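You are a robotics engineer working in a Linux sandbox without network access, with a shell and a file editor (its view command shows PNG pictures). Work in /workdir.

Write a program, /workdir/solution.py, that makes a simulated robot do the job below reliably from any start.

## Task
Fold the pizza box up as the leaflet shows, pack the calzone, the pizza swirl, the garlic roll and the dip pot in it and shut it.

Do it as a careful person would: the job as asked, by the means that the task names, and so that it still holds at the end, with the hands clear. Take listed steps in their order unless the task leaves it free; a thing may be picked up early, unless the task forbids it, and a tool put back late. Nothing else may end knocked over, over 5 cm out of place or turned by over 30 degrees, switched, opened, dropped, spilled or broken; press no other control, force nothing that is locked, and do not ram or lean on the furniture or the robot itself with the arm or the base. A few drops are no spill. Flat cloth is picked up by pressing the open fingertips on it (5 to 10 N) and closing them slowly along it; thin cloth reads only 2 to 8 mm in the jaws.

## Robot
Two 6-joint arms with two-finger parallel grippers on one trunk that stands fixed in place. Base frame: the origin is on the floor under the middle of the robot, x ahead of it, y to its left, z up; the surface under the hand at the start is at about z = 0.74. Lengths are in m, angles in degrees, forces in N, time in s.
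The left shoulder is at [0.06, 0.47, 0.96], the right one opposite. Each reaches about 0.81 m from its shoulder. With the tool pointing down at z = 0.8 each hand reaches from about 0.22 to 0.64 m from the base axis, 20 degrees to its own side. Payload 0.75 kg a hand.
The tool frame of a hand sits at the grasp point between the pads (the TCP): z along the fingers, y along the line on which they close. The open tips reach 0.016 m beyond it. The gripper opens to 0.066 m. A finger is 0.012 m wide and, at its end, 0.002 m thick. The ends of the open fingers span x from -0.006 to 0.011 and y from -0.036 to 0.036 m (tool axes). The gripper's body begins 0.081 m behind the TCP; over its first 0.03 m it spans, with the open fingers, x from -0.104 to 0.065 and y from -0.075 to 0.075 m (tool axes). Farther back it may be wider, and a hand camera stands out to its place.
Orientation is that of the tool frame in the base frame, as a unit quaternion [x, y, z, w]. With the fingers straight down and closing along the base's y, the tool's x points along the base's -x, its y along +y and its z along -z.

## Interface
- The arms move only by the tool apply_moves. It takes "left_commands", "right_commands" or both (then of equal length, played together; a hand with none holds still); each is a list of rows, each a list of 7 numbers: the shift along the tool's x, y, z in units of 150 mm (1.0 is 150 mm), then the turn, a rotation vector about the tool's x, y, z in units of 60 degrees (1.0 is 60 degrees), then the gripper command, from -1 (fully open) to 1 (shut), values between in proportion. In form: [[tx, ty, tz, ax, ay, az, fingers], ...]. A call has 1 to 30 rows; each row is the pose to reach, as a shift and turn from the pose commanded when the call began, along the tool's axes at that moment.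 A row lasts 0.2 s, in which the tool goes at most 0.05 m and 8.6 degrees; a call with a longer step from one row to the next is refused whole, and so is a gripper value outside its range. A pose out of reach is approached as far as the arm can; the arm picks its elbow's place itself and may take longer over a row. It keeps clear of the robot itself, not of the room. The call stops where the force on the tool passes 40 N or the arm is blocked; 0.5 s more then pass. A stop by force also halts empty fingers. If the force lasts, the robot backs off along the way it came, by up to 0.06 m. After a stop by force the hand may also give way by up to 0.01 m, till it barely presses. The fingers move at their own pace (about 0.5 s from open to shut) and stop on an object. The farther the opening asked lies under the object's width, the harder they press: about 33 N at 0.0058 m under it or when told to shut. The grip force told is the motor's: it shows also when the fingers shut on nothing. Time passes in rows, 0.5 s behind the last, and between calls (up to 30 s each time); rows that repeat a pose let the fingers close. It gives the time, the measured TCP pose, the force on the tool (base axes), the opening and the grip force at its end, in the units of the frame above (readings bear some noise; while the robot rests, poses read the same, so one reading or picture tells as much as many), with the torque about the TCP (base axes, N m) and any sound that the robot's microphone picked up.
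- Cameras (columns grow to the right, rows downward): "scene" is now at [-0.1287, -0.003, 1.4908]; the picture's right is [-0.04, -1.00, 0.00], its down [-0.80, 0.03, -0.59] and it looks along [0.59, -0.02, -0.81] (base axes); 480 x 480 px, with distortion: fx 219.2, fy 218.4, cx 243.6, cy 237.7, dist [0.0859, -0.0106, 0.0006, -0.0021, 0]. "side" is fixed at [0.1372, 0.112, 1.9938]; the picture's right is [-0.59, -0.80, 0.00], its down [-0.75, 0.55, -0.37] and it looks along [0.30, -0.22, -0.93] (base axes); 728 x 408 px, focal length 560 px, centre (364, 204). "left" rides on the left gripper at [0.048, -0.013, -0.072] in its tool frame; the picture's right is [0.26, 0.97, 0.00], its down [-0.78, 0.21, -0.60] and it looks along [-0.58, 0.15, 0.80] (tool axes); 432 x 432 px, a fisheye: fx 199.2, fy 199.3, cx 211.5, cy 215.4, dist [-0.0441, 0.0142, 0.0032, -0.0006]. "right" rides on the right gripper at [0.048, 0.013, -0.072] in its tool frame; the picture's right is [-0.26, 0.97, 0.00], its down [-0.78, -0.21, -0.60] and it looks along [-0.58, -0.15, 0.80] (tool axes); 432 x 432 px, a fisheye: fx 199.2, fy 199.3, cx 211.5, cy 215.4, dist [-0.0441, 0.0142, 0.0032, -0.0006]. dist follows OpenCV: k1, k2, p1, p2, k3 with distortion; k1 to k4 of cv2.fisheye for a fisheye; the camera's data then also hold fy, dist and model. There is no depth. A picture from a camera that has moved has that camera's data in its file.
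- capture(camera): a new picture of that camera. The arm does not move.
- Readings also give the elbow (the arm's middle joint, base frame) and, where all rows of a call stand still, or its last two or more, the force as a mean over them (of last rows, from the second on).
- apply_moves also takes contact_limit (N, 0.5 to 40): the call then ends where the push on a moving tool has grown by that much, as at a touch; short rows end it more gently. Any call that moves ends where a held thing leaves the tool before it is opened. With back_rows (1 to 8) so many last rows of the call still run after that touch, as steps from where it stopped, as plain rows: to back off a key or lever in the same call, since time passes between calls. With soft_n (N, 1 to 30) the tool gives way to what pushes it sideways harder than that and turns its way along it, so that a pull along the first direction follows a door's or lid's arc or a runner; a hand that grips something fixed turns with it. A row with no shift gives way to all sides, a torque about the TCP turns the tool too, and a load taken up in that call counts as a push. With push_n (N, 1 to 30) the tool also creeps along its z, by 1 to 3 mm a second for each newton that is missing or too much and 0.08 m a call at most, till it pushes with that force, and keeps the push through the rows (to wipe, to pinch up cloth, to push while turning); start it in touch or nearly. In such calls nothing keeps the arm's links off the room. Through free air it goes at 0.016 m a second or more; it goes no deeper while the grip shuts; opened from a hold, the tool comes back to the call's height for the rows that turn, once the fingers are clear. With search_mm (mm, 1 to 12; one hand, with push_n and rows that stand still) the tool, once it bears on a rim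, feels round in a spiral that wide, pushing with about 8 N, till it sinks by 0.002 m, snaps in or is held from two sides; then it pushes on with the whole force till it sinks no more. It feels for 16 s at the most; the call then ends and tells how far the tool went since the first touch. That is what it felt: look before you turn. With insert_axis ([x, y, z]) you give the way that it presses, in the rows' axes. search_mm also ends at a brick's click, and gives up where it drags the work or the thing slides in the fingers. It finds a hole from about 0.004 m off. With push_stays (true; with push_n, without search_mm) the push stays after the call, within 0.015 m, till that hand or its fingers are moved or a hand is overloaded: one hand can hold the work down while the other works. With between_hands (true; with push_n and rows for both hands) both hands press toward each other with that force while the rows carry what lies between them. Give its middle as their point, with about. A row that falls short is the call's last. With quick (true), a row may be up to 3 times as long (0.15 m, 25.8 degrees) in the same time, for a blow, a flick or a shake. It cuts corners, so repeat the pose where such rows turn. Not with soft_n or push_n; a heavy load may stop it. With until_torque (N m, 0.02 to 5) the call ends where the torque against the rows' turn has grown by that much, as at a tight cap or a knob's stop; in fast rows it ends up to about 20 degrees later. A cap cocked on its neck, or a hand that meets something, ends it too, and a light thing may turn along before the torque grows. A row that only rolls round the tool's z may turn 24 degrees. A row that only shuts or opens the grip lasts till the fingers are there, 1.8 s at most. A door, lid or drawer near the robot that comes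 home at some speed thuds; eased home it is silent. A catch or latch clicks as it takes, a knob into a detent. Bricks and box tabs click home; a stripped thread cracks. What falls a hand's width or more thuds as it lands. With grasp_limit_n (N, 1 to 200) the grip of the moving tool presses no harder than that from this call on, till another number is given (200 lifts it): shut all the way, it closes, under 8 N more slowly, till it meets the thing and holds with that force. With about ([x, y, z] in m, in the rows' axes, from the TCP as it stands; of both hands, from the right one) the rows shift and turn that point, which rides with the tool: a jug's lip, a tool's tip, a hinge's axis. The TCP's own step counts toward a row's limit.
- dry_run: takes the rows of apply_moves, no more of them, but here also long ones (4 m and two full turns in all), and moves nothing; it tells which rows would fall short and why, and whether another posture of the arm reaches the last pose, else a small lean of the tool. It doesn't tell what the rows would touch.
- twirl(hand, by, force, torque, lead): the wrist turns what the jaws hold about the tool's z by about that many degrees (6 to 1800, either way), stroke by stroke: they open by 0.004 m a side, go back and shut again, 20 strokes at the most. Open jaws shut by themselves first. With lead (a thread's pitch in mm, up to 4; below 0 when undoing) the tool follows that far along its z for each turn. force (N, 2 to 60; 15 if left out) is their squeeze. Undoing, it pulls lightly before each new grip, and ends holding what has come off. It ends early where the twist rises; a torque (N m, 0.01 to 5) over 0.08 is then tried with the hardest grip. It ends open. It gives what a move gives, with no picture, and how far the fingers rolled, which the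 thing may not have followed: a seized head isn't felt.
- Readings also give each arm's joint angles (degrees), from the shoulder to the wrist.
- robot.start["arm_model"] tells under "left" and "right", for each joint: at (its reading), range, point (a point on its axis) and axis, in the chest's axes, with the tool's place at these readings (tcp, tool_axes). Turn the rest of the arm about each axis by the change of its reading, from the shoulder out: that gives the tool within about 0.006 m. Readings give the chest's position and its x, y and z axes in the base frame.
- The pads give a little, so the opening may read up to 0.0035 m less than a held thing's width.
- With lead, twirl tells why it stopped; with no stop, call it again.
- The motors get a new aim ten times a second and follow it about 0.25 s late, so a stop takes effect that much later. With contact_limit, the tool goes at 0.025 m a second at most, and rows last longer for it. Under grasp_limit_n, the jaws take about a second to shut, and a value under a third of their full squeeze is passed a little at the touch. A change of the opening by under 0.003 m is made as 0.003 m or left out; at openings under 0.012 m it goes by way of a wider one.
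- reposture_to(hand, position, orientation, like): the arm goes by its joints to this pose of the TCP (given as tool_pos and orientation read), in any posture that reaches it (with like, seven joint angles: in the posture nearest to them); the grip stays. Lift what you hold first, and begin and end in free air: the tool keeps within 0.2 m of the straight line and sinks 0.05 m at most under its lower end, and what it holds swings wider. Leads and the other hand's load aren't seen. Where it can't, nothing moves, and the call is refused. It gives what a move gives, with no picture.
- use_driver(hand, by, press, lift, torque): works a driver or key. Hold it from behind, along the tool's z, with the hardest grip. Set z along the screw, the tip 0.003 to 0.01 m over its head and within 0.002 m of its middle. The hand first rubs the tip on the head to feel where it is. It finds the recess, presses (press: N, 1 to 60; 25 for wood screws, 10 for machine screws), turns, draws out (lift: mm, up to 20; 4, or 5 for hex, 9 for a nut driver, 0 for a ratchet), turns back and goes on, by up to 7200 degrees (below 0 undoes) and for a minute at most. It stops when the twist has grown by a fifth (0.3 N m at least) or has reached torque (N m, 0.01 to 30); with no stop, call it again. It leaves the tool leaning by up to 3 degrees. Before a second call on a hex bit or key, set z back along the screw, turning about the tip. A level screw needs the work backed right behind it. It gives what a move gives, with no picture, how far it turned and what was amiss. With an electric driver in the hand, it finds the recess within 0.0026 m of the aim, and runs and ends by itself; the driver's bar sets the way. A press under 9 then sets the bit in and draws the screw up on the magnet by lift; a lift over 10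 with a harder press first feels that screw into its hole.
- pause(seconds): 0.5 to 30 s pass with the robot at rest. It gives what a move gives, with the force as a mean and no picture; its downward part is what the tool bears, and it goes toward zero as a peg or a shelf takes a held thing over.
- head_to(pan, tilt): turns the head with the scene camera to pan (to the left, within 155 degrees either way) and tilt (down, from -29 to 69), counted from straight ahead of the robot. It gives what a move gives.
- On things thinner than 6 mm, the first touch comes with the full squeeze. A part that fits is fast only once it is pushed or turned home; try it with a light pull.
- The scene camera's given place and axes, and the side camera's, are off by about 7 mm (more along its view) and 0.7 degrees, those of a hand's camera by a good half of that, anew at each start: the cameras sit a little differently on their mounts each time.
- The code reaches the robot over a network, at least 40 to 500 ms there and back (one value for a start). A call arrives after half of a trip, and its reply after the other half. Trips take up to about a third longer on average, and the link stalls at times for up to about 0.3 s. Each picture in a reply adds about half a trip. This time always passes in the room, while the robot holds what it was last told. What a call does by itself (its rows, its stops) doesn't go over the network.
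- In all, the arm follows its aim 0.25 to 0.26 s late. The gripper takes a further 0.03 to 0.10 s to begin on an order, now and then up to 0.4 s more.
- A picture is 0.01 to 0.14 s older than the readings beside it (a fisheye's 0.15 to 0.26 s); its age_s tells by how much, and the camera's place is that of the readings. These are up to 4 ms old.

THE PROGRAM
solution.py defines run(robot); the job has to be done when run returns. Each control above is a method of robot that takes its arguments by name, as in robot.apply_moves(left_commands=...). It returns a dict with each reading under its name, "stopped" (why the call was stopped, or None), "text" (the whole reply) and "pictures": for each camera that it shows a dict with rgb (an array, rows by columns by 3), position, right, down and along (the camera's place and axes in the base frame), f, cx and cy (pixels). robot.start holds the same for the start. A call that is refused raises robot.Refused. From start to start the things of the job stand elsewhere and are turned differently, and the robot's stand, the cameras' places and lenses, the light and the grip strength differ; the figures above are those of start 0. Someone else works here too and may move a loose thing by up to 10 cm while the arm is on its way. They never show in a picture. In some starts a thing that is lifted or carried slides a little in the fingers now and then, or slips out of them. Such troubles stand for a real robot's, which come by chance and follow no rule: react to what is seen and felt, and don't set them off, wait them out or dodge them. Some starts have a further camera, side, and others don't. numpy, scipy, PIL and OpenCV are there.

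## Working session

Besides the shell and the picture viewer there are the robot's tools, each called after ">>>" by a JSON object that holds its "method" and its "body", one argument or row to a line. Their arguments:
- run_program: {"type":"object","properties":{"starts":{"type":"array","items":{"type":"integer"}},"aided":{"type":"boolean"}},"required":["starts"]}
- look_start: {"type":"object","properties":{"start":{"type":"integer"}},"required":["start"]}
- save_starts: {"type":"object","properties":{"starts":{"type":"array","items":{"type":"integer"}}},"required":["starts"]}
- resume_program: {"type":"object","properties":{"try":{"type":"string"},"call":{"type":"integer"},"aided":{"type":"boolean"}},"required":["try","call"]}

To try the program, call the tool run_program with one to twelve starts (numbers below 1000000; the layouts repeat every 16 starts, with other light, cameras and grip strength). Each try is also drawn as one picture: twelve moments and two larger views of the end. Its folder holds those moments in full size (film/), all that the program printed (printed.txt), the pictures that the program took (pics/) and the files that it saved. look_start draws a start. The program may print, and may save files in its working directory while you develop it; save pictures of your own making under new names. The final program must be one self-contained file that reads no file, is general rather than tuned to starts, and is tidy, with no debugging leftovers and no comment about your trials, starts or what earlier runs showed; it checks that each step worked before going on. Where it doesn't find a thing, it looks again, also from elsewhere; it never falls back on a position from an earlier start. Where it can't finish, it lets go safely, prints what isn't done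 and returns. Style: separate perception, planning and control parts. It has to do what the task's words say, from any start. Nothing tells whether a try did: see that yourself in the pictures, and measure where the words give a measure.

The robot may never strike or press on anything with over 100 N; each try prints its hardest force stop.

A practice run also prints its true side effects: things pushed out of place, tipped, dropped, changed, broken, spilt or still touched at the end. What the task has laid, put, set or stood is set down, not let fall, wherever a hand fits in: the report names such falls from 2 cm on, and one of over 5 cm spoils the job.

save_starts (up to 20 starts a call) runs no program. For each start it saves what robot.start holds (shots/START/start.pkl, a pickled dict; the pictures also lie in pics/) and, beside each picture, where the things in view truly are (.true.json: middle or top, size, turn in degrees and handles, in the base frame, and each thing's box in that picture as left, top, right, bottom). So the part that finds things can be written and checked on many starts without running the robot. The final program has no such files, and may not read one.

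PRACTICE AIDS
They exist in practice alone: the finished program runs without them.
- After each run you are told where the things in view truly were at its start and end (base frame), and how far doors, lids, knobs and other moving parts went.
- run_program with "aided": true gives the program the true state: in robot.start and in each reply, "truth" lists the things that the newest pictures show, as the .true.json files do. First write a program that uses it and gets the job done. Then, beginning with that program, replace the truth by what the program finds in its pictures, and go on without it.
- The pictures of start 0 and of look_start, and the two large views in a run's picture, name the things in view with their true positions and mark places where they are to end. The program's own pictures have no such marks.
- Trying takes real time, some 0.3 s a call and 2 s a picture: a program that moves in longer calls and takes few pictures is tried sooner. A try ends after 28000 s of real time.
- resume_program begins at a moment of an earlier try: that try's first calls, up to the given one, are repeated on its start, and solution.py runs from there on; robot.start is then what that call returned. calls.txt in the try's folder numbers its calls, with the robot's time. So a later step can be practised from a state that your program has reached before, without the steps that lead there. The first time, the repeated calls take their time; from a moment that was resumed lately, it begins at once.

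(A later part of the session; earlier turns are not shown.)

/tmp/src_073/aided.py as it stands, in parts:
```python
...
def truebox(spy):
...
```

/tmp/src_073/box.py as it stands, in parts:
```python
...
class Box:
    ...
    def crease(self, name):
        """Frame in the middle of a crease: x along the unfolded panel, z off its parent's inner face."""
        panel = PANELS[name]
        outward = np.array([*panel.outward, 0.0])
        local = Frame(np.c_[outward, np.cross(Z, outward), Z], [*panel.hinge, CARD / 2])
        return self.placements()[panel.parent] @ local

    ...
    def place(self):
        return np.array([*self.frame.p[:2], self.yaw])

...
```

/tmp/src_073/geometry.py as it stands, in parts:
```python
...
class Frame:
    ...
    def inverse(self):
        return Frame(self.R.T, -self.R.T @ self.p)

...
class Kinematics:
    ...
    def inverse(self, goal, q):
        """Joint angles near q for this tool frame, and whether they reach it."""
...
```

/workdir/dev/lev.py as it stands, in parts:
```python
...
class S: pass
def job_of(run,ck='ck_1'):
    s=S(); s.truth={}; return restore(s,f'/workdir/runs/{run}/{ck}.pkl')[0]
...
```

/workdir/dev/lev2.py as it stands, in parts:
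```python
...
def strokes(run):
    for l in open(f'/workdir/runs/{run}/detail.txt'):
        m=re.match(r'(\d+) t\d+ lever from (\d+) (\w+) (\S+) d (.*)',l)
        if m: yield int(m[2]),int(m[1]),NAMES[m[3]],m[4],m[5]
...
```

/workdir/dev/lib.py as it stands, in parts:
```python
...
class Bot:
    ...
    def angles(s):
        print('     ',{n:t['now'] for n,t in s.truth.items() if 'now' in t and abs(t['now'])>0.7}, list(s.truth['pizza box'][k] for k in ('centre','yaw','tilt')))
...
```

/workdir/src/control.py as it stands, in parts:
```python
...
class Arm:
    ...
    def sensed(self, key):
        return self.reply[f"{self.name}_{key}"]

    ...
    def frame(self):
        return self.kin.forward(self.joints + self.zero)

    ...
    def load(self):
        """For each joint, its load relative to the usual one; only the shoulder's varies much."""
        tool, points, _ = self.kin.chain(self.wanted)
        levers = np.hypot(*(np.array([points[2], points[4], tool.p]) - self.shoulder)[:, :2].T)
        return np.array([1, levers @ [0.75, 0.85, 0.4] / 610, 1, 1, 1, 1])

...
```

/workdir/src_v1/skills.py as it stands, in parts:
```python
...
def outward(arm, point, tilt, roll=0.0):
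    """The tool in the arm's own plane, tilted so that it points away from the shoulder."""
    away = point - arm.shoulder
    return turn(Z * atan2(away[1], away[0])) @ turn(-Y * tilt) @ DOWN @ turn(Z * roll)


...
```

```bash
cd /workdir; cat src/box.py src/geometry.py src/devjob.py src/exp.py src/harness.py
```

```text
from geometry import *

# ---------------------------------------------------------------------------
# The box. Its frame has its origin on the table under the middle of the base,
# x towards the far side wall and y towards the front wall.
# ---------------------------------------------------------------------------

CARD = 3.0
CURL = ("wall top", "inner wall")
SIDES = ("far side", "near side")
EARS = ("near back ear", "far back ear", "near front ear", "far front ear")


def mirrored(outline):
    return [(-x, y) for x, y in outline][::-1]


def symmetric(half):
    return half + mirrored(half)


@dataclass
class Panel:
    """A panel of the flat blank: where it hinges, which way and how far it extends, its outline."""

    parent: str | None
    hinge: tuple
    outward: tuple
    length: float
    outline: list


def blank_panels():
    side = [(91.5, -93), (139.6, -93), (139.6, 93), (91.5, 93)]
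    front_ear = [(94.3, 93), (138.2, 93), (138.2, 133), (128, 152), (94.3, 152)]
    back_ear = [(94.3, -147), (128, -147), (138.2, -129), (138.2, -93), (94.3, -93)]
    wing = [(86.2, -321), (126, -306), (126, -193), (120, -178), (112, -166), (103, -156.5), (94, -151), (86.2, -149)]
    inner = [(87.5, 151.3), (87, 198.5), (67, 198.5), (66, 201.2), (35, 201.2), (34, 198.5)]
    panels = {
        "base": Panel(None, (0, 0), (1, 0), 0, symmetric([(91.5, -96.5), (91.5, 96.5)])),
        "front wall": Panel("base", (0, 96.5), (0, 1), 48.2, symmetric([(92.5, 96.5), (92.5, 144.7)])),
        "wall top": Panel("front wall", (0, 144.7), (0, 1), 6.6, symmetric([(89, 144.7), (89, 151.3)])),
        "inner wall": Panel("wall top", (0, 151.3), (0, 1), 47.2, symmetric(inner)),
        "back wall": Panel("base", (0, -96.5), (0, -1), 47.5, symmetric([(91.5, -144), (91.5, -96.5)])),
        "lid": Panel("back wall", (0, -144), (0, -1), 184, symmetric([(86.2, -328), (86.2, -144)])),
        "flap": Panel("lid", (0, -328), (0, -1), 39, symmetric([(69, -367), (81, -328)])),
    }
    for end, s, shape in (("far", 1, list), ("near", -1, mirrored)):
        panels[f"{end} side"] = Panel("base", (s * 91.5, 0), (s, 0), 48.1, shape(side))
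        panels[f"{end} front ear"] = Panel(f"{end} side", (s * 116, 93), (0, 1), 59, shape(front_ear))
        panels[f"{end} back ear"] = Panel(f"{end} side", (s * 116, -93), (0, -1), 54, shape(back_ear))
        panels[f"{end} wing"] = Panel("lid", (s * 86.2, -250), (s, 0), 39.8, shape(wing))
    return panels


PANELS = blank_panels()


@dataclass
class Box:
    """Where the box is and how far each crease is folded; `unsure` holds the span of each angle that has to be seen again."""

    frame: Frame
    angles: dict = field(default_factory=lambda: {name: 0.0 for name in PANELS if name != "base"})
    unsure: dict = field(default_factory=dict)

    def placements(self):
        """For each panel, the frame that carries points of the flat blank to their present places."""
        frames = {"base": self.frame}
        for name, panel in PANELS.items():
            if panel.parent:
                axis = np.array([panel.outward[1], -panel.outward[0], 0.0])
                frames[name] = frames[panel.parent] @ Frame.about(np.array([*panel.hinge, CARD / 2]), axis * self.angles[name])
        return frames

    def crease(self, name):
        """Frame in the middle of a crease: x along the unfolded panel, z off its parent's inner face."""
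        panel = PANELS[name]
        outward = np.array([*panel.outward, 0.0])
        local = Frame(np.c_[outward, np.cross(Z, outward), Z], [*panel.hinge, CARD / 2])
        return self.placements()[panel.parent] @ local

    def folded(self, **angles):
        """The box with these angles known; the curl is that of the wall top and the inner wall alike."""
        angles = {name.replace("_", " "): angle for name, angle in angles.items()}
        angles |= dict.fromkeys(CURL, angles.pop("curl")) if "curl" in angles else {}
        settled = set(angles) | ({"curl"} if CURL[0] in angles else set())
        return Box(self.frame, self.angles | angles, {name: span for name, span in self.unsure.items() if name not in settled})

    def loosened(self, spans):
        return replace(self, unsure=self.unsure | spans)

    def angle(self, name):
        return np.mean([self.angles[part] for part in CURL]) if name == "curl" else self.angles[name]

    def known(self):
        """The panels that hang on no unsure crease."""
        names = ["base"]
        for name, panel in PANELS.items():
            if panel.parent in names and ("curl" if name in CURL else name) not in self.unsure:
                names.append(name)
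        return names

    @property
    def yaw(self):
        return self.frame.yaw

    @property
    def place(self):
        return np.array([*self.frame.p[:2], self.yaw])

    def at(self, place):
        return replace(self, frame=Frame(turn(Z * place[2]), [*place[:2], TABLE]))
import math
import re
from contextlib import suppress
from dataclasses import dataclass, field, replace
from functools import partial
from itertools import product

import cv2
import numpy as np
from scipy.ndimage import maximum_filter
from scipy.spatial import cKDTree
from scipy.spatial.transform import Rotation

# ---------------------------------------------------------------------------
# Geometry. Lengths are in millimetres, angles in degrees, forces in newtons.
# ---------------------------------------------------------------------------

X, Y, Z = np.eye(3)
TABLE = 740.0


class Failure(Exception):
    """A step that could not be completed."""


def sin(angle):
    return math.sin(math.radians(angle))


def cos(angle):
    return math.cos(math.radians(angle))


def atan2(y, x):
    return math.degrees(math.atan2(y, x))


def norm(vector):
    return float(np.linalg.norm(vector))


def unit(vector):
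    return np.asarray(vector, float) / norm(vector)


def turn(vector):
    """Rotation matrix of a rotation vector."""
    angle = math.sqrt(vector[0] ** 2 + vector[1] ** 2 + vector[2] ** 2)
    if angle < 1e-12:
        return np.eye(3)
    x, y, z = vector[0] / angle, vector[1] / angle, vector[2] / angle
    cross = np.array([[0, -z, y], [z, 0, -x], [-y, x, 0]])
    return np.eye(3) + sin(angle) * cross + (1 - cos(angle)) * cross @ cross


def turn_vector(matrix):
    return Rotation.from_matrix(matrix).as_rotvec(degrees=True)


class Frame:
    """A rigid placement: axes as the columns of R, origin p."""

    def __init__(self, R=None, p=None):
        self.R = np.eye(3) if R is None else np.asarray(R, float)
        self.p = np.zeros(3) if p is None else np.asarray(p, float)

    def __matmul__(self, other):
        return Frame(self.R @ other.R, self.R @ other.p + self.p)

    def __call__(self, points):
        return np.asarray(points, float) @ self.R.T + self.p

    def inverse(self):
        return Frame(self.R.T, -self.R.T @ self.p)

    def shifted(self, shift):
        return Frame(self.R, self.p + shift)

    @property
    def yaw(self):
        return atan2(self.R[1, 0], self.R[0, 0])

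    @staticmethod
    def about(point, vector):
        R = turn(vector)
        return Frame(R, point - R @ point)


UPPER_ARM, FOREARM, WRIST = 306.0, 300.0, 200.0


def link_slopes(away):
    """The slopes in radians of the upper arm and the forearm, for wrists at these offsets from the shoulder."""
    distance = np.linalg.norm(away, axis=-1)
    return [np.arcsin(away[..., 2] / distance)
            + sign * np.arccos(np.clip((distance ** 2 + own ** 2 - other ** 2) / (2 * own * distance), -1, 1))
            for sign, own, other in ((1, UPPER_ARM, FOREARM), (-1, FOREARM, UPPER_ARM))]


class Kinematics:
    """Forward and inverse kinematics of one arm."""

    JOINTS = [0, 1, 3, 4, 5, 6]

    def __init__(self, model, chest):
        self.at = np.array(model["at"])[self.JOINTS]
        self.limits = np.array(model["range"])[self.JOINTS]
        self.points = chest(1000 * np.array(model["point"])[self.JOINTS])
        self.axes = np.array([unit(a) for a in np.array(model["axis"])[self.JOINTS]]) @ chest.R.T
        axes = Rotation.from_matrix(np.array(model["tool_axes"]).T).as_matrix()
        self.tool = chest @ Frame(axes, 1000 * np.array(model["tcp"]))

    def chain(self, q):
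        """The tool's frame, and each joint's place and axis."""
        frame, points, axes = Frame(), [], []
        for point, axis, angle in zip(self.points, self.axes, q - self.at):
            points.append(frame(point))
            axes.append(frame.R @ axis)
            frame = frame @ Frame.about(point, axis * angle)
        return frame @ self.tool, np.array(points), np.array(axes)

    def forward(self, q):
        return self.chain(q)[0]

    def jacobian(self, q):
        """The tool's frame and its change per radian of each joint (metres, radians)."""
        tool, points, axes = self.chain(q)
        return tool, np.vstack([np.cross(axes, (tool.p - points) / 1000).T, axes.T])

    def inverse(self, goal, q):
        """Joint angles near q for this tool frame, and whether they reach it."""
        for _ in range(40):
            tool, J = self.jacobian(q)
            error = np.r_[(goal.p - tool.p) / 1000, np.radians(turn_vector(goal.R @ tool.R.T))]
            if norm(error) < 2e-6:
                break
            step = np.linalg.solve(J.T @ J + 1e-6 * np.eye(6), J.T @ error)
            step *= min(1, 0.3 / np.abs(step).max())
            q = np.clip(q + np.degrees(step), *self.limits.T)
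        return q, norm(error) < 5e-4
from job import *
from aided import *
import traceback
class Dev(Job):
    def note(self,*a):
        with open('detail.txt','a') as f: print('%d t%.0f'%(self.robot.calls,self.robot.clock),*a,file=f)
    def keep(self,kind,*data):
        with open('data.pkl','ab') as f: pickle.dump((kind,self.robot.calls,*data),f)
    def look(self,views):
        t=truebox(self.robot); cr=[n for k in self.box.unsure for n in(CURL if k=='curl' else[k])]; before=self.box
        self.keep('look',[(v.picture,v.frame) for v in views],self.box,t)
        super().look(views)
        e=self.box.place-t.place; e[2]=(e[2]+180)%360-180
        bad=norm(e*[1,1,3])>14 or any(abs(self.box.angles[n]-t.angles[n])>14 for n in cr)
        self.note('look',len(views),'at',t.place,'moved',t.place-before.place,'err',e,*['%s %.0f(%+.0f)'%(SHORT[TN.get(n,n)],t.angles[n],self.box.angles[n]-t.angles[n]) for n in cr],'BAD'*bad)
    def see_food(self,view,middle,reach):
        T={n:self.robot.truth[n] for n in FOODS if n in self.robot.truth}
        P={n:Frame(turn(Z*t['yaw']),[1000*t['centre'][0],1000*t['centre'][1],1000*t['foot_top_z'][0]]) for n,t in T.items()}
        self.keep('foods',view.picture,view.frame,middle,reach,self.room,self.box,P,T)
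        seen=super().see_food(view,middle,reach)
        self.note('foods',*['%s %s e%.0f'%(n[:3],p.p.round(),norm(p.p-P[n].p) if n in P else -1) for n,p in seen.items()]); return seen
    def carry_food(self,plan,goal):
        r=super().carry_food(plan,goal)
        if not r: print('LOST',self.robot.calls)
        return r
    def lever(self,plan):
        a=truebox(self.robot); c=self.robot.calls
        try: super().lever(plan)
        finally:
            b=truebox(self.robot); top=max([0]+[t.get('now',0) for cc,n,k,r in self.robot.log if cc>c for t in r.get('truth') or [] if t['name'].endswith(TN[plan.name])])
            self.note('lever from %d %s %.0f>%.0f>%.0f'%(c,SHORT[TN[plan.name]],a.angles[plan.name],top,b.angles[plan.name]),'d %.0f %.0f %.0f'%tuple(b.place-a.place))
    def station(self,work):
        g=self.better_place(work)
        if g is not None: self.note('station',work[0][0].__name__,self.box.place,'->',g.place)
        super().station(work)
def drive(robot,resume=None,until=99,cls=Dev,fresh=False,step=None,tries=3):
    spy=Spy(robot)
    if resume: job,first=restore(spy,'/workdir/runs/'+resume); job.__class__=cls
    else: job,first=cls(spy),0
    if fresh:
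        spy.calls=fresh
        for a in job.arms: a.reply=robot.start; a.restart(a.width)
        job.box=truebox(spy)
    job.food=getattr(job,'food',{})
    for a in job.arms: a.adrift=getattr(a,'adrift',False)
    if step is not None: first=step
    try:
        for k,(label,step) in enumerate(job.steps()):
            if k<first: continue
            if k>=until: break
            for attempt in range(tries):
                try: step(); break
                except Failure as e:
                    where=[f.name for f in traceback.extract_tb(e.__traceback__)][1:4]
                    job.note('FAIL',label,e,where,spy.state()); print('FAIL',label,spy.calls,str(e)[:70],where[-1])
                    job.clear()
                    if attempt==tries-1: return
            job.note(spy.state()); job.note('done',label); checkpoint(spy,(job,k+1),str(k+1))
            if k==0 and not resume: job.keep('room',job.room,job.box,job.eye,job.scene().picture); checkpoint(spy,(job,k+1),str(k+1))
        else: job.clear()
    except Exception: print(traceback.format_exc()[-900:])
    finally:
        spy._w=[]; spy.show('END '+label)
        spy.log=[(c,n,k,{a:b for a,b in r.items() if a not in('pictures','arm_model')}) for c,n,k,r in spy.log]; spy.save()
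from devjob import *
class Exp(Dev):
    FLAPS=('far side','near side','far wing','flap')
    def inspect(self,name):
        t=truebox(self.robot); self.box=replace(self.box,unsure={},angles=t.angles).at(self.box.place+t.place-getattr(self,'t0',t.place)); self.t0=t.place
    def look(self,views):
        super().look(views); self.t0=truebox(self.robot).place
    def lever(self,plan):
        a=truebox(self.robot); c=self.robot.calls; t0=self.robot.clock; self.l=0
        super().lever(plan); b=truebox(self.robot)
        top=max(t.get('now',0) for cc,n,k,r in self.robot.log if cc>c for t in r.get('truth') or [] if t['name'].endswith(TN[plan.name]))
        print('%s %s %.0f>%.0f>%.0f'%(SHORT[TN[plan.name]],'%d/%d/%d/%.1f'%self.PARAM,a.angles[plan.name],top,b.angles[plan.name]),'%.0f %.0f %.0f'%tuple(b.place-a.place),end=' | ')
    def once(self,name):
        for self.PARAM in ((16,26,7,.7),(20,26,7,.7),(20,29,8,.7),(13,26,7,.7)):
            self.inspect(name)
            if self.box.angles[name]<2.5:
                try: self.lever(self.approach(self.right,Lever,name))
                except Failure as e: print('F',str(e)[:50]); self.clear()
        self.inspect(name)
    def steps(self):
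        yield 'survey',self.prepare
        for f in self.FLAPS: yield f,partial(self.once,f)
import pickle, time, os, sys
from geometry import *
np.set_printoptions(precision=1,suppress=True,linewidth=200)
CAL={9:dict(right=([-0.54,-0.44,0.73,1.77,-0.61,-4.25],[-8.59,-4.99,6.49,-0.28,-0.01,-0.03]),left=([-0.53,-0.06,0.13,0.78,0.65,1.22],[5.79,0.39,-4.85,-0.53,-0.04,-0.1])),
     3:dict(right=([0.63,0.14,0.25,-1.82,-0.63,4.88],[4.2,0.44,-6.61,0.12,-0.7,0.15]),left=([1.49,0.87,-0.95,-3.57,-0.87,-0.87],[3.47,1.76,-4.98,-0.38,0.15,0.3]))}
SHORT={'right side':'nS','left side':'fS','right front ear':'nFE','left front ear':'fFE','right back ear':'nBE','left back ear':'fBE','front wall':'FW','wall top':'WT','inner wall':'IW','back wall':'BW','lid':'LID','right lid wing':'nW','left lid wing':'fW','lid flap':'FL'}
class Spy:
    def __init__(s,robot,calls=0):
        s.r=robot; s.start=robot.start; s.Refused=robot.Refused; s.calls=calls; s.truth={}; s.log=[]; s.t0=time.time(); s.clock=0; s.note('start',{},robot.start)
    def note(s,name,kw,r):
        for t in r.get('truth') or []: s.truth[t['name'].replace('pizza box ','')]=t
        s.clock=r.get('clock',s.clock); s.log.append((s.calls,name,kw,r))
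        L=['STOP '+r['stopped'][:110]] if r.get('stopped') else []
        L+=['TEXT '+l[:110] for l in r.get('text','').split('\n') if any(k in l for k in('sound','heard','short','clear of'))]
        for l in L: print(s.calls,l,file=open('detail.txt','a'))
    def __getattr__(s,name):
        if name.startswith('_'): raise AttributeError(name)
        def f(**kw):
            r=getattr(s.r,name)(**kw); s.calls+=1; s.note(name,kw,r); return r
        return f
    def state(s):
        t=s.truth.get('pizza box')
        if not t: return ''
        return ' '.join('%s=%.0f'%(SHORT.get(n,n),t['now']) for n,t in s.truth.items() if 'now' in t and abs(t['now'])>0.9)+' box %d %d %d yaw %d tilt %d'%(*[round(1000*v) for v in t['centre']],(t['yaw']+360)%360-180,t['tilt'])
    def show(s,tag,a=None):
        x=''
        if a: f=a.frame; x='%s e%s r%s F%s w%.1f/%.0f'%(a.name[0],f.p-a.aim.frame.p,turn_vector(f.R@a.aim.frame.R.T),np.round(a.force).astype(int),a.width,a.sensed('finger_force'))
        st=s.state(); w=st.split(' box ')[0].split(); new=[k for k in w if k not in getattr(s,'_w',[])]; s._w=w
        print('%d t%.0f %s'%(s.calls,s.clock,tag),x,'|',' '.join(new),'box',st.split(' box ')[-1])
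    def save(s):
        pickle.dump(s.log,open('log.pkl','wb')); print('wall',round(time.time()-s.t0))
class P(pickle.Pickler):
    def persistent_id(s,o): return 'robot' if isinstance(o,Spy) else None
class U(pickle.Unpickler):
    def persistent_load(s,i): return s.spy
def checkpoint(spy,job,name):
    P(open(f'ck_{name}.pkl','wb')).dump((spy.calls,spy.truth,job))
def restore(spy,path):
    u=U(open(path,'rb')); u.spy=spy; spy.calls,truth,job=u.load(); spy.truth={**truth,**spy.truth}; return job
```

View /workdir/start0/pics/000_side.png

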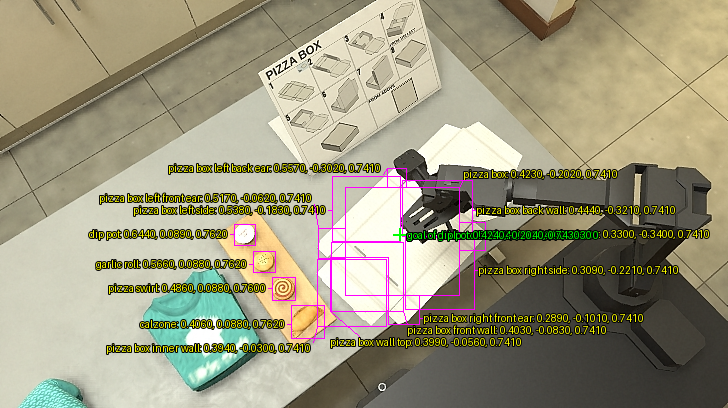

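View /workdir/start0/pics/000_scene.png

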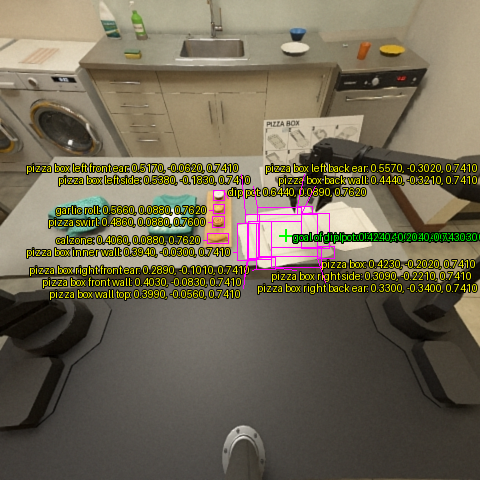

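```bash
cd /workdir; cat src/room.py | head -70; cat /tmp/t6.py; cat dev/lev2.py
```

```text
from calib import *

# ---------------------------------------------------------------------------
# Perception: the free part of the table
# ---------------------------------------------------------------------------

BOARD_TOP = 10.0
PLATFORM_EDGE, PLATFORM_TOP = 186.0, 110.0


@dataclass
class Line:
    """A line on the table; distances are positive on the side away from which `outward` points."""

    point: np.ndarray
    outward: np.ndarray

    def distance(self, points):
        return (self.point - points[..., :2]) @ self.outward


@dataclass
class Room:
    """The lines that bound the free part of the table, and the board's middle and long axis."""

    near: Line
    right: Line
    leaflet: Line
    board: Line
    board_frame: Frame

    def support(self, points):
        """How far points lie within the table's edges."""
        return np.minimum(self.near.distance(points), self.right.distance(points))

    def on_board(self, points):
        return (np.abs(self.board_frame.inverse()(points)[..., :2]) < [180, 72]).all(-1)

    def surroundings(self, points):
        """How far points stay from the robot's platform, which overhangs the table, and from what lies behind the board."""
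        height = points[..., 2] - TABLE
        return np.minimum(np.maximum(points[..., 0] - PLATFORM_EDGE + 100 * (height < 15), height - PLATFORM_TOP),
                          np.maximum(self.board.distance(points) + 140, height - 66))

    def clearance(self, points):
        """How far points stay from the surroundings, the leaflet and the board with the food."""
        height = points[..., 2] - TABLE
        return np.minimum.reduce([self.surroundings(points), np.maximum(self.board.distance(points), height - 36),
                                  np.maximum(self.leaflet.distance(points) + 0.28 * height, height - 275)])


class TopView:
    """The table as seen from above, without the blank."""

    STEP = 3.0

    def __init__(self, view, blank):
        self.corner = np.array([150.0, -780.0])
        xs, ys = (start + self.STEP * np.arange(count) for start, count in zip(self.corner, (260, 420)))
        self.rgb, usable = view.from_above(xs, ys)
        flat = blank.frame.inverse()(np.stack(np.meshgrid(xs, ys, [TABLE], indexing="ij"), -1)[:, :, 0])
        covered = np.any([inside(panel.outline, flat) for panel in PANELS.values()], 0)
        self.white = np.median(self.rgb[covered & usable], 0)
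        hidden = ~usable & (xs[:, None] > blank.frame.p[0]) & (ys > -480)
        self.free = 1.0 - cv2.dilate(np.uint8(covered | hidden), np.ones((5, 5)))
        self.slopes = np.gradient(cv2.GaussianBlur(np.log(self.rgb + 10), (0, 0), 1.0), axis=(0, 1))

    def first_line(self, start, heading, length, slides, spins, signs=(1, -1)):
        """The first straight edge of this length that is met from a point outward; sign 1 is one that brightens."""
        steps, along = np.arange(40, 480, self.STEP), np.linspace(-length / 2, length / 2, 70)
import sys,glob; sys.path.insert(0,'/workdir/dev')
from lev2 import *
for run in sorted(r.split('/')[-1] for a in sys.argv[1:] for r in glob.glob('/workdir/runs/'+a+'*')):
    T=table(run)
    for st,R in T.items():
        if 'side' not in st[2]: continue
        L=PANELS[st[2]].length; op=[k for k,r in enumerate(R[:6]) if r['g']<2]; R=R[op[-1]+1:]; r=R[0]; i=r['w']*cos(r['lean'])-L
        def z(r): return -( -i+r['w']*cos(r['lean']))*sin(r['a'])+(1.5+r['w']*sin(r['lean']))*cos(r['a'])
        print(run[4:],st[2][:4],st[3],'i%.0f'%i,' '.join('%.0f:%.1f'%(r['a'],z(r)) for r in R if r['g']>3 and r['a']<26 and z(r)<4))
import sys,re; sys.path.insert(0,'/workdir/dev')
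from lev import *
NAMES={'fS':'far side','nS':'near side','fW':'far wing','nW':'near wing','FL':'flap'}
def strokes(run):
    for l in open(f'/workdir/runs/{run}/detail.txt'):
        m=re.match(r'(\d+) t\d+ lever from (\d+) (\w+) (\S+) d (.*)',l)
        if m: yield int(m[2]),int(m[1]),NAMES[m[3]],m[4],m[5]
def table(run,ck=None):
    job=job_of(ck or run); arm=job.right; log=pickle.load(open(f'/workdir/runs/{run}/log.pkl','rb')); s=S(); s.truth={}; s.log=[]
    ST=list(strokes(run)); out={st:[] for st in ST}; prev=None
    for c,n,k,r in log:
        for t in r.get('truth') or []: s.truth[t['name'].replace('pizza box ','')]=t
        s.log=[(c,n,k,r)]
        for st in ST:
            if st[0]<c<=st[1] and n!='capture':
                name=st[2]; arm.reply=r; box=truebox(s); cr=box.crease(name); o=1 if name.startswith('near') else -1
                tip=arm.tip(-o); rad=unit((arm.frame(-WRIST*Z)-arm.shoulder)*[1,1,0]); B=np.c_[rad,np.cross(Z,rad),Z]; z=cr.R.T@arm.frame.R[:,2]; q=arm.joints
                tool,J=arm.kin.jacobian(q+arm.zero); tau=J.T@np.r_[arm.sensed('ft_force'),arm.sensed('torque')]
                row=dict(c=c,i=cr.inverse()(tip),lean=atan2(z[0],-z[2]),w=arm.width,g=arm.sensed('finger_force'),F=B.T@arm.force,a=box.angles[name],tip=tip,q=q,tau=tau,dirn=atan2(*(B.T@cr.R[:,0])[1::-1]),B=B,o=cr.inverse()(arm.tip(o)))
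                row['slide']=B.T@(tip-prev['tip']) if prev else np.zeros(3); row['dq']=q-prev['q'] if prev else 0*q; prev=row
                if row['i'][2]<4: out[st].append(row)
    return out
def show(st,rows):
    print(st,'dir %.0f'%rows[0]['dirn'] if rows else '')
    for r in rows: print('  %d in %.0f,%.1f l%.0f w%.1f/%.0f'%(r['c'],r['i'][0],r['i'][2]+1.5,r['lean'],r['w'],r['g']),'F %3.0f %3.0f %3.0f'%tuple(r['F']),'slide %3.0f %3.0f'%tuple(r['slide'][:2]),'dq %4.1f %4.1f'%tuple(r['dq'][1:3]),'a%.0f'%r['a'])
if __name__=='__main__':
    T=table(sys.argv[1],os.environ.get('CK'))
    for i,(st,rows) in enumerate(T.items()):
        if str(i) in sys.argv[2:]: show(st,rows)
```

```bash
cd /workdir; cat > /tmp/r1.py <<'E'
import sys,pickle; sys.path.insert(0,'/workdir/src')
from job import *
np.set_printoptions(precision=2,suppress=True,linewidth=200)
R=pickle.load(open('/tmp/rooms.pkl','rb'))
print(type(R))
for k,v in (R.items() if isinstance(R,dict) else enumerate(R)):
    room=[x for x in (v if isinstance(v,(tuple,list)) else [v]) if isinstance(x,Room)][0]
    box=[x for x in v if isinstance(x,Box)]
    def xat(l,y): return l.point[0]+(l.point[1]-y)*l.outward[1]/l.outward[0]
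    def yat(l,x): return l.point[1]+(l.point[0]-x)*l.outward[0]/l.outward[1]
    print(k,'near x@-200 %.0f @-450 %.0f'%(xat(room.near,-200),xat(room.near,-450)),'right y@400 %.0f'%yat(room.right,400),'leaflet x@-250 %.0f'%xat(room.leaflet,-250),'board y@400 %.0f'%yat(room.board,400),box[0].place.round() if box else '')
E
python /tmp/r1.py; python /tmp/t6.py 077
```

```text
<class 'dict'>
0 near x@-200 288 @-450 288 right y@400 -655 leaflet x@-250 716 board y@400 31 [ 436. -211.    9.]
1 near x@-200 239 @-450 239 right y@400 -593 leaflet x@-250 656 board y@400 54 [ 456. -199.   -8.]
2 near x@-200 237 @-450 237 right y@400 -598 leaflet x@-250 620 board y@400 73 [ 424. -230.    1.]
3 near x@-200 224 @-450 224 right y@400 -572 leaflet x@-250 570 board y@400 83 [ 375. -154.  -10.]
4 near x@-200 213 @-450 213 right y@400 -558 leaflet x@-250 584 board y@400 85 [ 337. -164.  -12.]
5 near x@-200 220 @-450 220 right y@400 -600 leaflet x@-250 917 board y@400 50 [ 425. -173.   -1.]
6 near x@-200 282 @-450 282 right y@400 -537 leaflet x@-250 662 board y@400 115 [ 442. -170.  -11.]
7 near x@-200 226 @-450 226 right y@400 -594 leaflet x@-250 645 board y@400 51 [ 422. -209.  -28.]
8 near x@-200 237 @-450 237 right y@400 -647 leaflet x@-250 532 board y@400 24 [ 340. -235.   -9.]
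9 near x@-200 220 @-450 220 right y@400 -596 leaflet x@-250 684 board y@400 64 [ 407. -217.   -9.]
10 near x@-200 224 @-450 224 right y@400 -632 leaflet x@-250 501 board y@400 5 [ 369. -250.    4.]
11 near x@-200 234 @-450 241 right y@400 -639 leaflet x@-250 562 board y@400 26 [ 310. -194.   20.]
12 near x@-200 226 @-450 226 right y@400 -650 leaflet x@-250 662 board y@400 21 [ 428. -265.  -14.]
13 near x@-200 228 @-450 228 right y@400 -541 leaflet x@-250 515 board y@400 97 [ 325. -177.   -6.]
14 near x@-200 282 @-450 282 right y@400 -502 leaflet x@-250 698 board y@400 162 [ 448. -118.  -36.]
15 near x@-200 225 @-450 232 right y@400 -634 leaflet x@-250 559 board y@400 11 [ 332. -237.    1.]
start13 far  0>13>0 i10 1:-2.2 4:-2.4 5:-2.4 6:-2.3 8:-2.3 10:-2.4 12:-2.0 13:-1.0
start13 far  0>21>4 i14 1:-1.9 3:-2.0 5:-1.9 6:-2.0 8:-2.0 10:-2.1 13:-2.1 15:-2.1 18:-2.2 21:-1.9
start13 near 0>5>0 i-5 2:-1.9 3:-1.8 4:-1.6 5:-1.1 5:-0.5
start13 near 0>13>0 i11 1:-1.9 3:-1.9 5:-2.0 6:-1.9 8:-2.0 10:-1.9 11:-1.7 13:-0.8
start13 near 0>14>0 i12 1:-1.4 3:-1.3 5:-1.3 6:-1.3 9:-1.3 10:-1.3 12:-1.2 14:-0.6
start13 near 0>13>0 i12 1:-0.3 4:-0.3 5:-0.4 7:-0.4 8:-0.4 10:-0.2 13:-0.3
start14 far  0>13>0 i10 1:-1.5 4:-1.6 5:-1.7 7:-1.6 8:-1.8 9:-1.8 11:-1.8 13:-1.6 13:-0.9
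start14 far  0>10>1 i14 2:-2.1 4:-2.1 6:-2.3 7:-2.0 8:-2.0 10:-1.2 10:-1.1 10:1.2
start14 far  1>28>9 i16 2:-2.0 4:-2.1 6:-2.1 7:-2.3 9:-2.2 10:-2.2 13:-2.3 15:-2.3 17:-2.3 19:-2.1 23:-2.0
start14 near 0>13>0 i13 1:-1.1 3:-1.1 5:-1.2 6:-1.2 8:-1.1 9:-1.2 11:-1.1 13:-1.1
start14 near 0>33>13 i13 1:-1.0 3:-1.3 4:-1.0 6:-1.1 7:-1.0 8:-1.0 10:-0.7 10:-0.4 12:-0.3 14:-0.3 18:-0.1 22:0.1
start4 far  0>9>0 i14 1:-2.2 3:-2.2 4:-1.9 5:-2.0 6:-1.8 8:-1.4 9:-0.6
start4 far  0>13>0 i14 1:-2.0 4:-2.0 5:-2.0 7:-1.9 8:-2.1 10:-1.9 12:-1.7 13:-0.4
start4 far  0>17>2 i13 1:-2.3 4:-2.3 5:-2.3 7:-2.1 8:-2.2 10:-2.3 12:-2.2 14:-2.3 17:-2.3
start4 far  2>19>4 i14 4:-4.8 7:-4.9 8:-4.9 10:-4.9 11:-4.9 13:-4.5 14:-3.9 16:-3.2 16:-2.7 19:-1.5
start4 near 0>9>0 i14 1:-1.7 3:-1.7 4:-1.7 6:-1.4 7:-1.3 9:-0.6 9:0.0
start4 near 0>12>0 i13 1:-1.4 4:-1.4 5:-1.4 6:-1.3 7:-1.4 9:-0.8 10:-0.5 12:-0.0
start4 near 0>13>0 i13 1:-1.6 3:-1.6 4:-1.5 7:-1.5 7:-1.4 9:-1.1 10:-0.7 12:-0.6 13:-0.4
start4 near 0>12>0 i9 2:-2.4 4:-2.1 5:-2.0 6:-1.9 7:-1.8 9:-1.4 10:-0.9 12:-0.4
```

```bash
cd /workdir; grep "lever from" runs/077_start4/detail.txt; python dev/lev2.py 077_start4 2 3 | cut -c1-110
```

```text
95 t195 lever from 73 fS 0>9>0 d -4 1 0
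118 t237 lever from 98 fS 0>13>0 d 0 1 -0
144 t282 lever from 121 fS 0>17>2 d -1 1 0
171 t328 lever from 147 fS 2>19>4 d -2 6 -2
205 t389 lever from 185 nS 0>9>0 d 4 1 1
227 t428 lever from 208 nS 0>12>0 d 4 1 1
250 t468 lever from 230 nS 0>13>0 d 4 2 2
276 t512 lever from 253 nS 0>12>0 d 5 1 2
298 t554 lever from 279 fW 0>10>1 d -4 2 1
322 t596 lever from 301 fW 1>12>0 d 0 1 0
345 t637 lever from 325 fW 0>14>1 d 0 0 1
370 t680 lever from 348 fW 1>19>4 d 0 0 1
398 t732 lever from 373 FL 0>28>10 d 9 -6 -1
(121, 144, 'far side', '0>17>2', '-1 1 0') dir -49
  128 in -10,1.5 l-2 w65.9/0 F  -2   1  21 slide   1   0 dq  0.9 -0.1 a0
  129 in -10,1.6 l-2 w61.1/7 F  -2   1  27 slide   0   0 dq -0.0  0.0 a0
  130 in -10,1.5 l1 w60.7/6 F   6   1  14 slide  -0  -0 dq -1.3  2.2 a3
  131 in -10,1.5 l1 w65.9/0 F   7   1  13 slide  -0   0 dq -0.1  0.2 a1
  132 in -11,1.6 l-2 w65.9/1 F  -8   1  23 slide  -0   0 dq  1.5 -2.7 a1
  133 in -11,1.5 l-3 w60.7/9 F  -2   1  25 slide   1  -1 dq  0.2 -0.3 a1
  134 in -11,1.8 l-0 w60.7/9 F   8  -4  12 slide  -0   0 dq -1.3  2.2 a4
  135 in -10,1.6 l1 w60.3/11 F   9  -6  16 slide  -0   0 dq -0.5  1.0 a5
  136 in -10,1.7 l2 w60.3/14 F  12  -7  21 slide  -1   1 dq -0.8  1.4 a7
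  137 in -10,1.8 l3 w59.9/18 F  15  -6  27 slide   0   0 dq -0.5  0.8 a8
  138 in -10,1.8 l4 w59.9/17 F  14  -7  30 slide  -0   0 dq -0.4  0.7 a10
  139 in -10,1.7 l6 w59.9/17 F  10  -6  31 slide  -0  -0 dq -1.0  1.9 a12
  140 in -10,1.8 l8 w59.6/16 F  13  -9  28 slide   0   0 dq -0.6  1.2 a14
  141 in -10,1.9 l10 w59.6/16 F  12  -6  29 slide  -0   0 dq -0.6  1.3 a17
  142 in -10,1.7 l11 w38.5/0 F   6  -5  31 slide   1  -0 dq -1.0  2.7 a2
(147, 171, 'far side', '2>19>4', '-2 6 -2') dir -49
  154 in -12,1.8 l-3 w65.1/0 F  -3   1  21 slide  -0  -0 dq  0.9 -0.3 a2
  155 in -12,1.7 l-3 w62.2/8 F  -6   1  26 slide   1  -1 dq -0.0  0.1 a2
  156 in -12,1.7 l0 w61.8/7 F   6   1  14 slide   0  -0 dq -1.4  2.3 a6
  157 in -12,1.6 l1 w65.9/0 F   7   1  13 slide  -0  -0 dq -0.2  0.3 a4
  158 in -12,1.4 l-2 w65.9/0 F  -7   1  23 slide   0   0 dq  1.5 -2.5 a4
  159 in -12,1.5 l-3 w61.8/9 F  -3   1  25 slide   0   0 dq  0.2 -0.3 a4
  160 in -11,1.8 l-1 w61.1/9 F   7  -3  13 slide  -1   0 dq -1.4  2.4 a7
  161 in -11,1.7 l0 w60.7/12 F  10  -7  17 slide  -0   0 dq -0.6  1.2 a8
  162 in -11,1.9 l2 w60.7/11 F  14  -4  21 slide  -0   0 dq -0.6  1.0 a10
  163 in -11,1.7 l2 w60.7/11 F  11  -7  25 slide  -1   1 dq -0.5  1.1 a11
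  164 in -10,1.7 l4 w60.7/12 F  12  -4  28 slide   0   0 dq -0.5  0.9 a13
  165 in -11,1.8 l6 w60.3/12 F  11  -8  27 slide  -0   0 dq -0.8  1.6 a14
  166 in -11,1.9 l8 w59.9/11 F  11  -3  24 slide  -0  -0 dq -0.6  1.3 a16
  167 in -10,2.1 l9 w59.9/12 F  10 -10  27 slide  -1   2 dq -0.7  1.4 a16
  168 in -10,2.0 l12 w59.6/11 F  12  -4  24 slide   0  -0 dq -0.9  2.1 a19
  169 in -10,2.0 l14 w39.6/0 F   3  -4  30 slide   0  -0 dq -0.9  2.7 a4
```

```bash
cd /workdir; cat > /tmp/t7.py <<'E'
import sys,glob; sys.path.insert(0,'/workdir/dev')
from lev2 import *
for run in sorted(r.split('/')[-1] for a in sys.argv[1:] for r in glob.glob('/workdir/runs/'+a+'*')):
    job=job_of(run); arm=job.right; log=pickle.load(open(f'/workdir/runs/{run}/log.pkl','rb')); s=S(); s.truth={}; s.log=[]
    ST=list(strokes(run)); out={st:[] for st in ST}
    for c,n,k,r in log:
        for t in r.get('truth') or []: s.truth[t['name'].replace('pizza box ','')]=t
        s.log=[(c,n,k,r)]
        for st in ST:
            if st[0]<c<=st[1] and n!='capture':
                name=st[2]; arm.reply=r; box=truebox(s); cr=box.crease(name); o=1 if name.startswith('near') else -1
                tip=arm.tip(-o); M=np.array(arm.sensed('torque'))+np.cross((arm.frame.p-tip)/1000,arm.sensed('ft_force'))
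                if cr.inverse()(tip)[2]<4: out[st].append((box.angles[name],M@cr.R[:,1],arm.sensed('finger_force'),arm.width))
    for st,R in out.items():
        op=[k for k,r in enumerate(R[:6]) if r[2]<2]; R=R[op[-1]+2:]
        print(run[4:],st[2][:6],st[3],' '.join('%.0f:%.2f%s'%(r[0],r[1],'*' if r[2]<3 else '') for r in R[:16]))
E
python /tmp/t7.py 077_start4 077_start14
```

```text
start14 far si 0>13>0 4:0.30 5:0.08 7:0.31 8:0.38 9:0.43 11:0.52 13:0.46 13:0.45 0:0.46* 0:0.03*
start14 far si 0>10>1 4:0.19 6:0.06 7:0.20 8:0.38 10:0.39 10:0.41 10:1.06 1:0.24*
start14 far si 1>28>9 4:0.33 6:0.22 7:0.30 9:0.40 10:0.44 13:0.48 15:0.54 17:0.40 19:0.51 23:0.40 28:0.44 9:-0.06* 9:0.08* 9:0.16* 9:0.06*
start14 near s 0>13>0 3:0.20 5:0.27 6:0.30 8:0.32 9:0.38 11:0.45 13:0.51 8:0.38* 0:-0.08* 0:0.17* 0:0.21* 0:0.24* 0:0.24* 0:0.31* 0:0.10*
start14 near s 0>33>13 3:0.23 4:0.24 6:0.31 7:0.28 8:0.31 10:0.32 10:0.21 12:0.34 14:0.41 18:0.45 22:0.47 28:0.44 33:0.44 33:0.46
start14 far wi 0>15>1 4:0.41 6:0.07 7:0.31 10:0.48 11:0.51 14:0.51 15:0.51 1:0.10*
start14 far wi 1>40>18 6:0.31 8:0.10 10:0.44 12:0.45 14:0.49 17:0.46 19:0.54 21:0.26 22:0.33 27:0.39 32:0.45 36:0.24 40:0.31 40:0.09
start14 flap 0>37>16 4:-0.09 5:0.14 6:0.21 8:0.22 9:0.25 12:0.34 14:0.27 16:0.39 19:0.40 23:0.40 28:0.42 32:0.42 36:0.49 37:0.46 16:0.01*
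start4 far si 0>9>0 3:-0.01 4:0.08 5:0.46 6:0.47 8:0.47 9:0.45 0:0.03* 0:0.45*
start4 far si 0>13>0 4:0.19 5:0.37 7:0.39 8:0.50 10:0.52 12:0.58 13:0.49 0:0.31* 0:0.09*
start4 far si 0>17>2 4:0.25 5:0.16 7:0.22 8:0.55 10:0.55 12:0.51 14:0.62 17:0.58 2:0.31*
start4 far si 2>19>4 7:0.25 8:0.33 10:0.48 11:0.44 13:0.58 14:0.53 16:0.49 16:0.40 19:0.53 4:0.06*
start4 near s 0>9>0 3:0.12 4:0.29 6:0.30 7:0.11 9:0.28 9:0.16 0:0.08*
start4 near s 0>12>0 4:0.23 5:0.24 6:0.23 7:0.24 9:0.35 10:0.33 12:0.39 0:-0.02* 0:0.28*
start4 near s 0>13>0 3:-0.03 4:0.25 7:0.25 7:0.09 9:0.31 10:0.04 12:0.36 13:0.42 0:-0.13*
start4 near s 0>12>0 4:0.17 5:0.28 6:0.30 7:0.34 9:0.38 10:0.32 12:0.33 0:-0.08* 0:0.31*
start4 far wi 0>10>1 4:0.29 4:0.32 7:0.41 8:0.45 10:0.50 1:-0.01* 1:0.12*
start4 far wi 1>12>0 4:0.32 5:0.39 7:0.28 9:0.47 10:0.36 12:0.47 0:-0.05*
start4 far wi 0>14>1 4:0.37 6:0.40 8:0.50 10:0.51 12:0.56 14:0.62 1:0.01*
start4 far wi 1>19>4 5:0.30 7:0.37 8:0.39 11:0.48 13:0.51 15:0.61 18:0.45 19:0.55 4:0.41*
start4 flap 0>28>10 3:0.21 6:0.21 8:0.28 10:0.38 12:0.40 14:0.31 17:0.33 20:0.16 24:0.29 28:0.36 10:-0.15* 10:0.27*
```

```bash
cd /workdir; python dev/lev2.py 077_start4 6 12 | cut -c1-110; grep "lever from\|STOP" runs/077_start13/detail.txt | cut -c1-150;  python dev/lev2.py 077_start13 2 | cut -c1-110
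```

```text
(230, 250, 'near side', '0>13>0', '4 2 2') dir 110
  234 in -16,2.1 l-2 w65.5/0 F  -3  -2  20 slide  -2   0 dq  0.8  0.1 a0
  235 in -16,2.2 l-2 w61.4/9 F  -3  -3  26 slide  -0   0 dq  0.0 -0.1 a0
  236 in -16,2.0 l1 w61.4/8 F  -5  -2  24 slide   0   0 dq  0.3 -1.1 a4
  237 in -16,1.9 l1 w65.9/0 F  -7  -1  25 slide   0   0 dq  0.1 -0.2 a1
  238 in -16,2.2 l-2 w65.9/0 F   6  -2  14 slide   0  -0 dq -0.5  1.5 a1
  239 in -16,2.0 l-2 w61.4/9 F   5  -2  13 slide  -1   1 dq -0.0  0.2 a1
  240 in -16,2.0 l-0 w61.1/9 F  -5   4  22 slide   0   0 dq  0.3 -1.0 a3
  241 in -17,2.0 l1 w61.1/12 F -13   9  31 slide   0  -0 dq  0.3 -0.7 a4
  242 in -16,1.9 l2 w61.1/15 F  -8   6  28 slide  -0  -1 dq  0.1 -0.5 a7
  243 in -17,2.0 l3 w60.7/18 F  -8   9  28 slide   1  -2 dq  0.3 -0.6 a7
  244 in -16,2.0 l4 w60.7/18 F -10   5  28 slide   0  -0 dq  0.2 -0.5 a9
  245 in -16,1.7 l5 w60.7/17 F  -6   8  27 slide   1  -2 dq  0.4 -0.8 a10
  246 in -16,1.9 l7 w60.3/17 F -13   6  31 slide   1  -1 dq  0.3 -0.8 a12
  247 in -16,2.0 l9 w60.3/16 F -10   9  29 slide   0  -1 dq  0.6 -1.2 a13
  248 in -17,2.0 l11 w38.9/0 F   2   3  23 slide  -2   1 dq  1.1 -1.7 a0
(373, 398, 'flap', '0>28>10', '9 -6 -1') dir -94
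  379 in -21,2.0 l-2 w65.5/0 F  -4   0  24 slide  -1  -1 dq  1.2  0.1 a0
  380 in -21,1.6 l-2 w60.7/6 F  -3  -1  29 slide  -0  -5 dq  0.0  0.0 a0
  381 in -21,1.6 l-0 w59.6/8 F  -5  -4  15 slide   0  -0 dq -0.2 -0.2 a4
  382 in -21,1.9 l0 w62.9/0 F  -5  -3  16 slide   0   1 dq -0.1 -0.1 a1
  383 in -21,1.9 l-2 w63.3/0 F  -2  -3  27 slide   0   0 dq  0.2  0.1 a1
  384 in -20,1.7 l-2 w59.6/9 F  -0  -3  30 slide   1  -2 dq -0.0  0.1 a1
  385 in -21,1.8 l-1 w59.6/9 F   4  -6   9 slide  -0   2 dq -0.2  0.1 a3
  386 in -20,1.7 l0 w59.2/12 F  -5  -7  17 slide   1   1 dq -0.0 -0.2 a6
  387 in -20,1.8 l2 w59.2/14 F  -8  -4  21 slide  -0   0 dq -0.1 -0.2 a8
  388 in -20,1.8 l3 w58.8/14 F   1  -9  24 slide   0  -0 dq  0.1 -0.3 a10
  389 in -21,1.8 l5 w58.8/14 F  -7  -5  28 slide  -0   0 dq -0.1  0.0 a12
  390 in -20,1.8 l6 w58.5/15 F  -5  -9  31 slide   0   1 dq  0.1 -0.2 a14
  391 in -20,1.9 l8 w58.5/14 F -14  -4  33 slide   0  -0 dq  0.2 -0.4 a17
  392 in -20,2.0 l10 w58.1/15 F  -7  -8  28 slide  -0   0 dq  0.4 -0.7 a20
  393 in -20,2.0 l13 w57.7/13 F -10  -6  29 slide   0  -0 dq  0.3 -0.4 a24
  394 in -20,2.1 l17 w57.0/11 F  -7  -8  25 slide   0  -0 dq  0.8 -1.0 a28
  395 in -20,2.8 l21 w37.7/0 F  -3   3  13 slide   0  -1 dq  1.8 -1.5 a10
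  396 in -20,2.2 l22 w28.1/0 F -11  -9  35 slide  -0  -1 dq  1.0 -0.8 a10
95 t183 lever from 73 fS 0>13>0 d -8 1 0
122 t225 lever from 98 fS 0>21>4 d 1 0 -0
155 t275 lever from 136 nS 0>5>0 d 6 0 1
182 t315 lever from 159 nS 0>13>0 d -4 1 2
207 t354 lever from 185 nS 0>14>0 d -3 2 2
232 t390 lever from 210 nS 0>13>0 d 1 1 -0
272 STOP stopped in row 3 (right hand): the force on the tool passed its limit at 71 N (the readings are from after the
274 t456 lever from 247 fW 0>30>12 d 0 -1 1
297 t495 lever from 277 FL 0>10>0 d 0 -2 0
327 t541 lever from 300 FL 0>30>11 d 3 2 -1
(136, 155, 'near side', '0>5>0', '6 0 1') dir 118
  143 in -12,1.8 l-2 w66.0/0 F   3  -2  15 slide  -3  -1 dq  1.1  0.2 a0
  144 in -12,2.0 l-2 w59.8/7 F  -0  -1  15 slide  -1   2 dq -0.0 -0.0 a0
  145 in -12,1.9 l0 w59.8/6 F  -6  -0  13 slide  -0   0 dq  0.3 -1.2 a4
  146 in -11,1.8 l1 w65.6/0 F  -6   1  15 slide   1  -1 dq  0.1 -0.2 a1
  147 in -11,2.1 l-2 w66.0/0 F   6  -0   4 slide   0  -0 dq -0.4  1.3 a1
  148 in 5,2.1 l-2 w43.2/10 F   2   1   4 slide  -7  13 dq -0.3  0.5 a2
  149 in 7,2.2 l-1 w42.2/6 F   0   3   2 slide  -1   0 dq -0.1 -0.0 a3
  150 in 6,2.3 l0 w41.8/5 F -14   8  23 slide  -0  -1 dq  0.4 -0.9 a4
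  151 in 6,2.3 l2 w41.8/5 F -10   6  24 slide   0  -0 dq  0.4 -1.0 a5
  152 in 7,2.2 l3 w41.8/5 F  -9   7  25 slide   0  -0 dq  0.2 -0.4 a5
  153 in 7,1.7 l4 w39.1/0 F  -9   4  23 slide   0   0 dq  0.5 -0.8 a0
```

```bash
cd /workdir; python dev/lev2.py 077_start13 6 | tail -8 | cut -c1-110; python - <<'E'
import pickle,numpy as np
log=pickle.load(open('runs/077_start13/log.pkl','rb'))
for c,n,k,r in log:
    if 269<=c<=274:
        print(c,n,len(k.get('right_commands',[])),np.round(k.get('right_commands',[[0]])[-1],3),r['right_tool_pos'],r['right_ft_force'],r['right_joint angles'],r['right_grip_width'],r['stopped'])
E
```

```text
  265 in -23,1.3 l6 w60.2/15 F  15  -2  26 slide  -0   0 dq -0.9  1.7 a15
  266 in -23,1.5 l8 w59.8/14 F  15  -2  24 slide   0   0 dq -0.9  1.8 a18
  267 in -23,1.5 l10 w59.5/14 F  17  -3  24 slide  -0  -0 dq -0.7  1.5 a20
  268 in -22,1.4 l13 w59.2/16 F  14  -1  25 slide  -0  -0 dq -1.2  2.9 a25
  269 in -21,1.6 l16 w58.1/11 F  13  -4  29 slide   0  -0 dq -1.3  3.1 a30
  270 in -21,1.6 l21 w53.0/0 F   6   2  23 slide   0   0 dq -1.0  3.7 a12
  271 in -21,1.6 l24 w33.3/0 F -10   1  28 slide   2  -1 dq -0.5  4.2 a12
  272 in -22,2.7 l25 w33.7/0 F  -4  -0   3 slide  -0   0 dq -0.3  0.7 a12
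269 apply_moves 2 [ 0.004  0.023 -0.008  0.056  0.     0.077  0.036] [0.445, -0.3655, 0.7659] [14.0, 0.6, 28.6] [17.2, 24.7, 0.0, 121.7, -12.5, 18.5, -62.7] 0.0581 None
270 apply_moves 2 [ 0.027 -0.028 -0.022  0.086  0.02  -0.07   0.036] [0.441, -0.365, 0.7664] [5.4, 3.9, 23.1] [18.8, 23.7, 0.0, 125.3, -29.9, 13.7, -47.0] 0.053 None
271 apply_moves 3 [-0.047  0.002 -0.003  0.086 -0.015  0.02   0.036] [0.4333, -0.3678, 0.7636] [-9.7, -2.1, 27.5] [19.7, 23.1, 0.0, 129.6, -61.3, 9.8, -13.5] 0.0333 None
272 apply_moves 4 [-0.057  0.131  0.056  0.005 -0.048  0.01   0.036] [0.4333, -0.3681, 0.7648] [-4.1, -1.7, 2.8] [19.6, 22.8, 0.0, 130.4, -68.9, 9.1, -5.6] 0.0337 stopped in row 3 (right hand): the force on the tool passed its limit at 71 N (the readings are from after the stop); the commanded pose is now the measured one
273 apply_moves 7 [-0.014 -0.216 -0.053  0.124 -0.021  0.031 -0.373] [0.4529, -0.3651, 0.7767] [-1.0, 0.3, -4.6] [19.6, 22.5, 0.0, 130.3, -105.4, 9.9, 32.4] 0.0452 None
274 apply_moves 8 [-0.035 -0.204 -0.315 -0.266 -0.022 -0.006 -0.373] [0.454, -0.3616, 0.8303] [-0.9, 1.5, -5.3] [16.7, 16.2, 0.0, 117.9, -5.2, 30.9, -70.7] 0.0452 None
```

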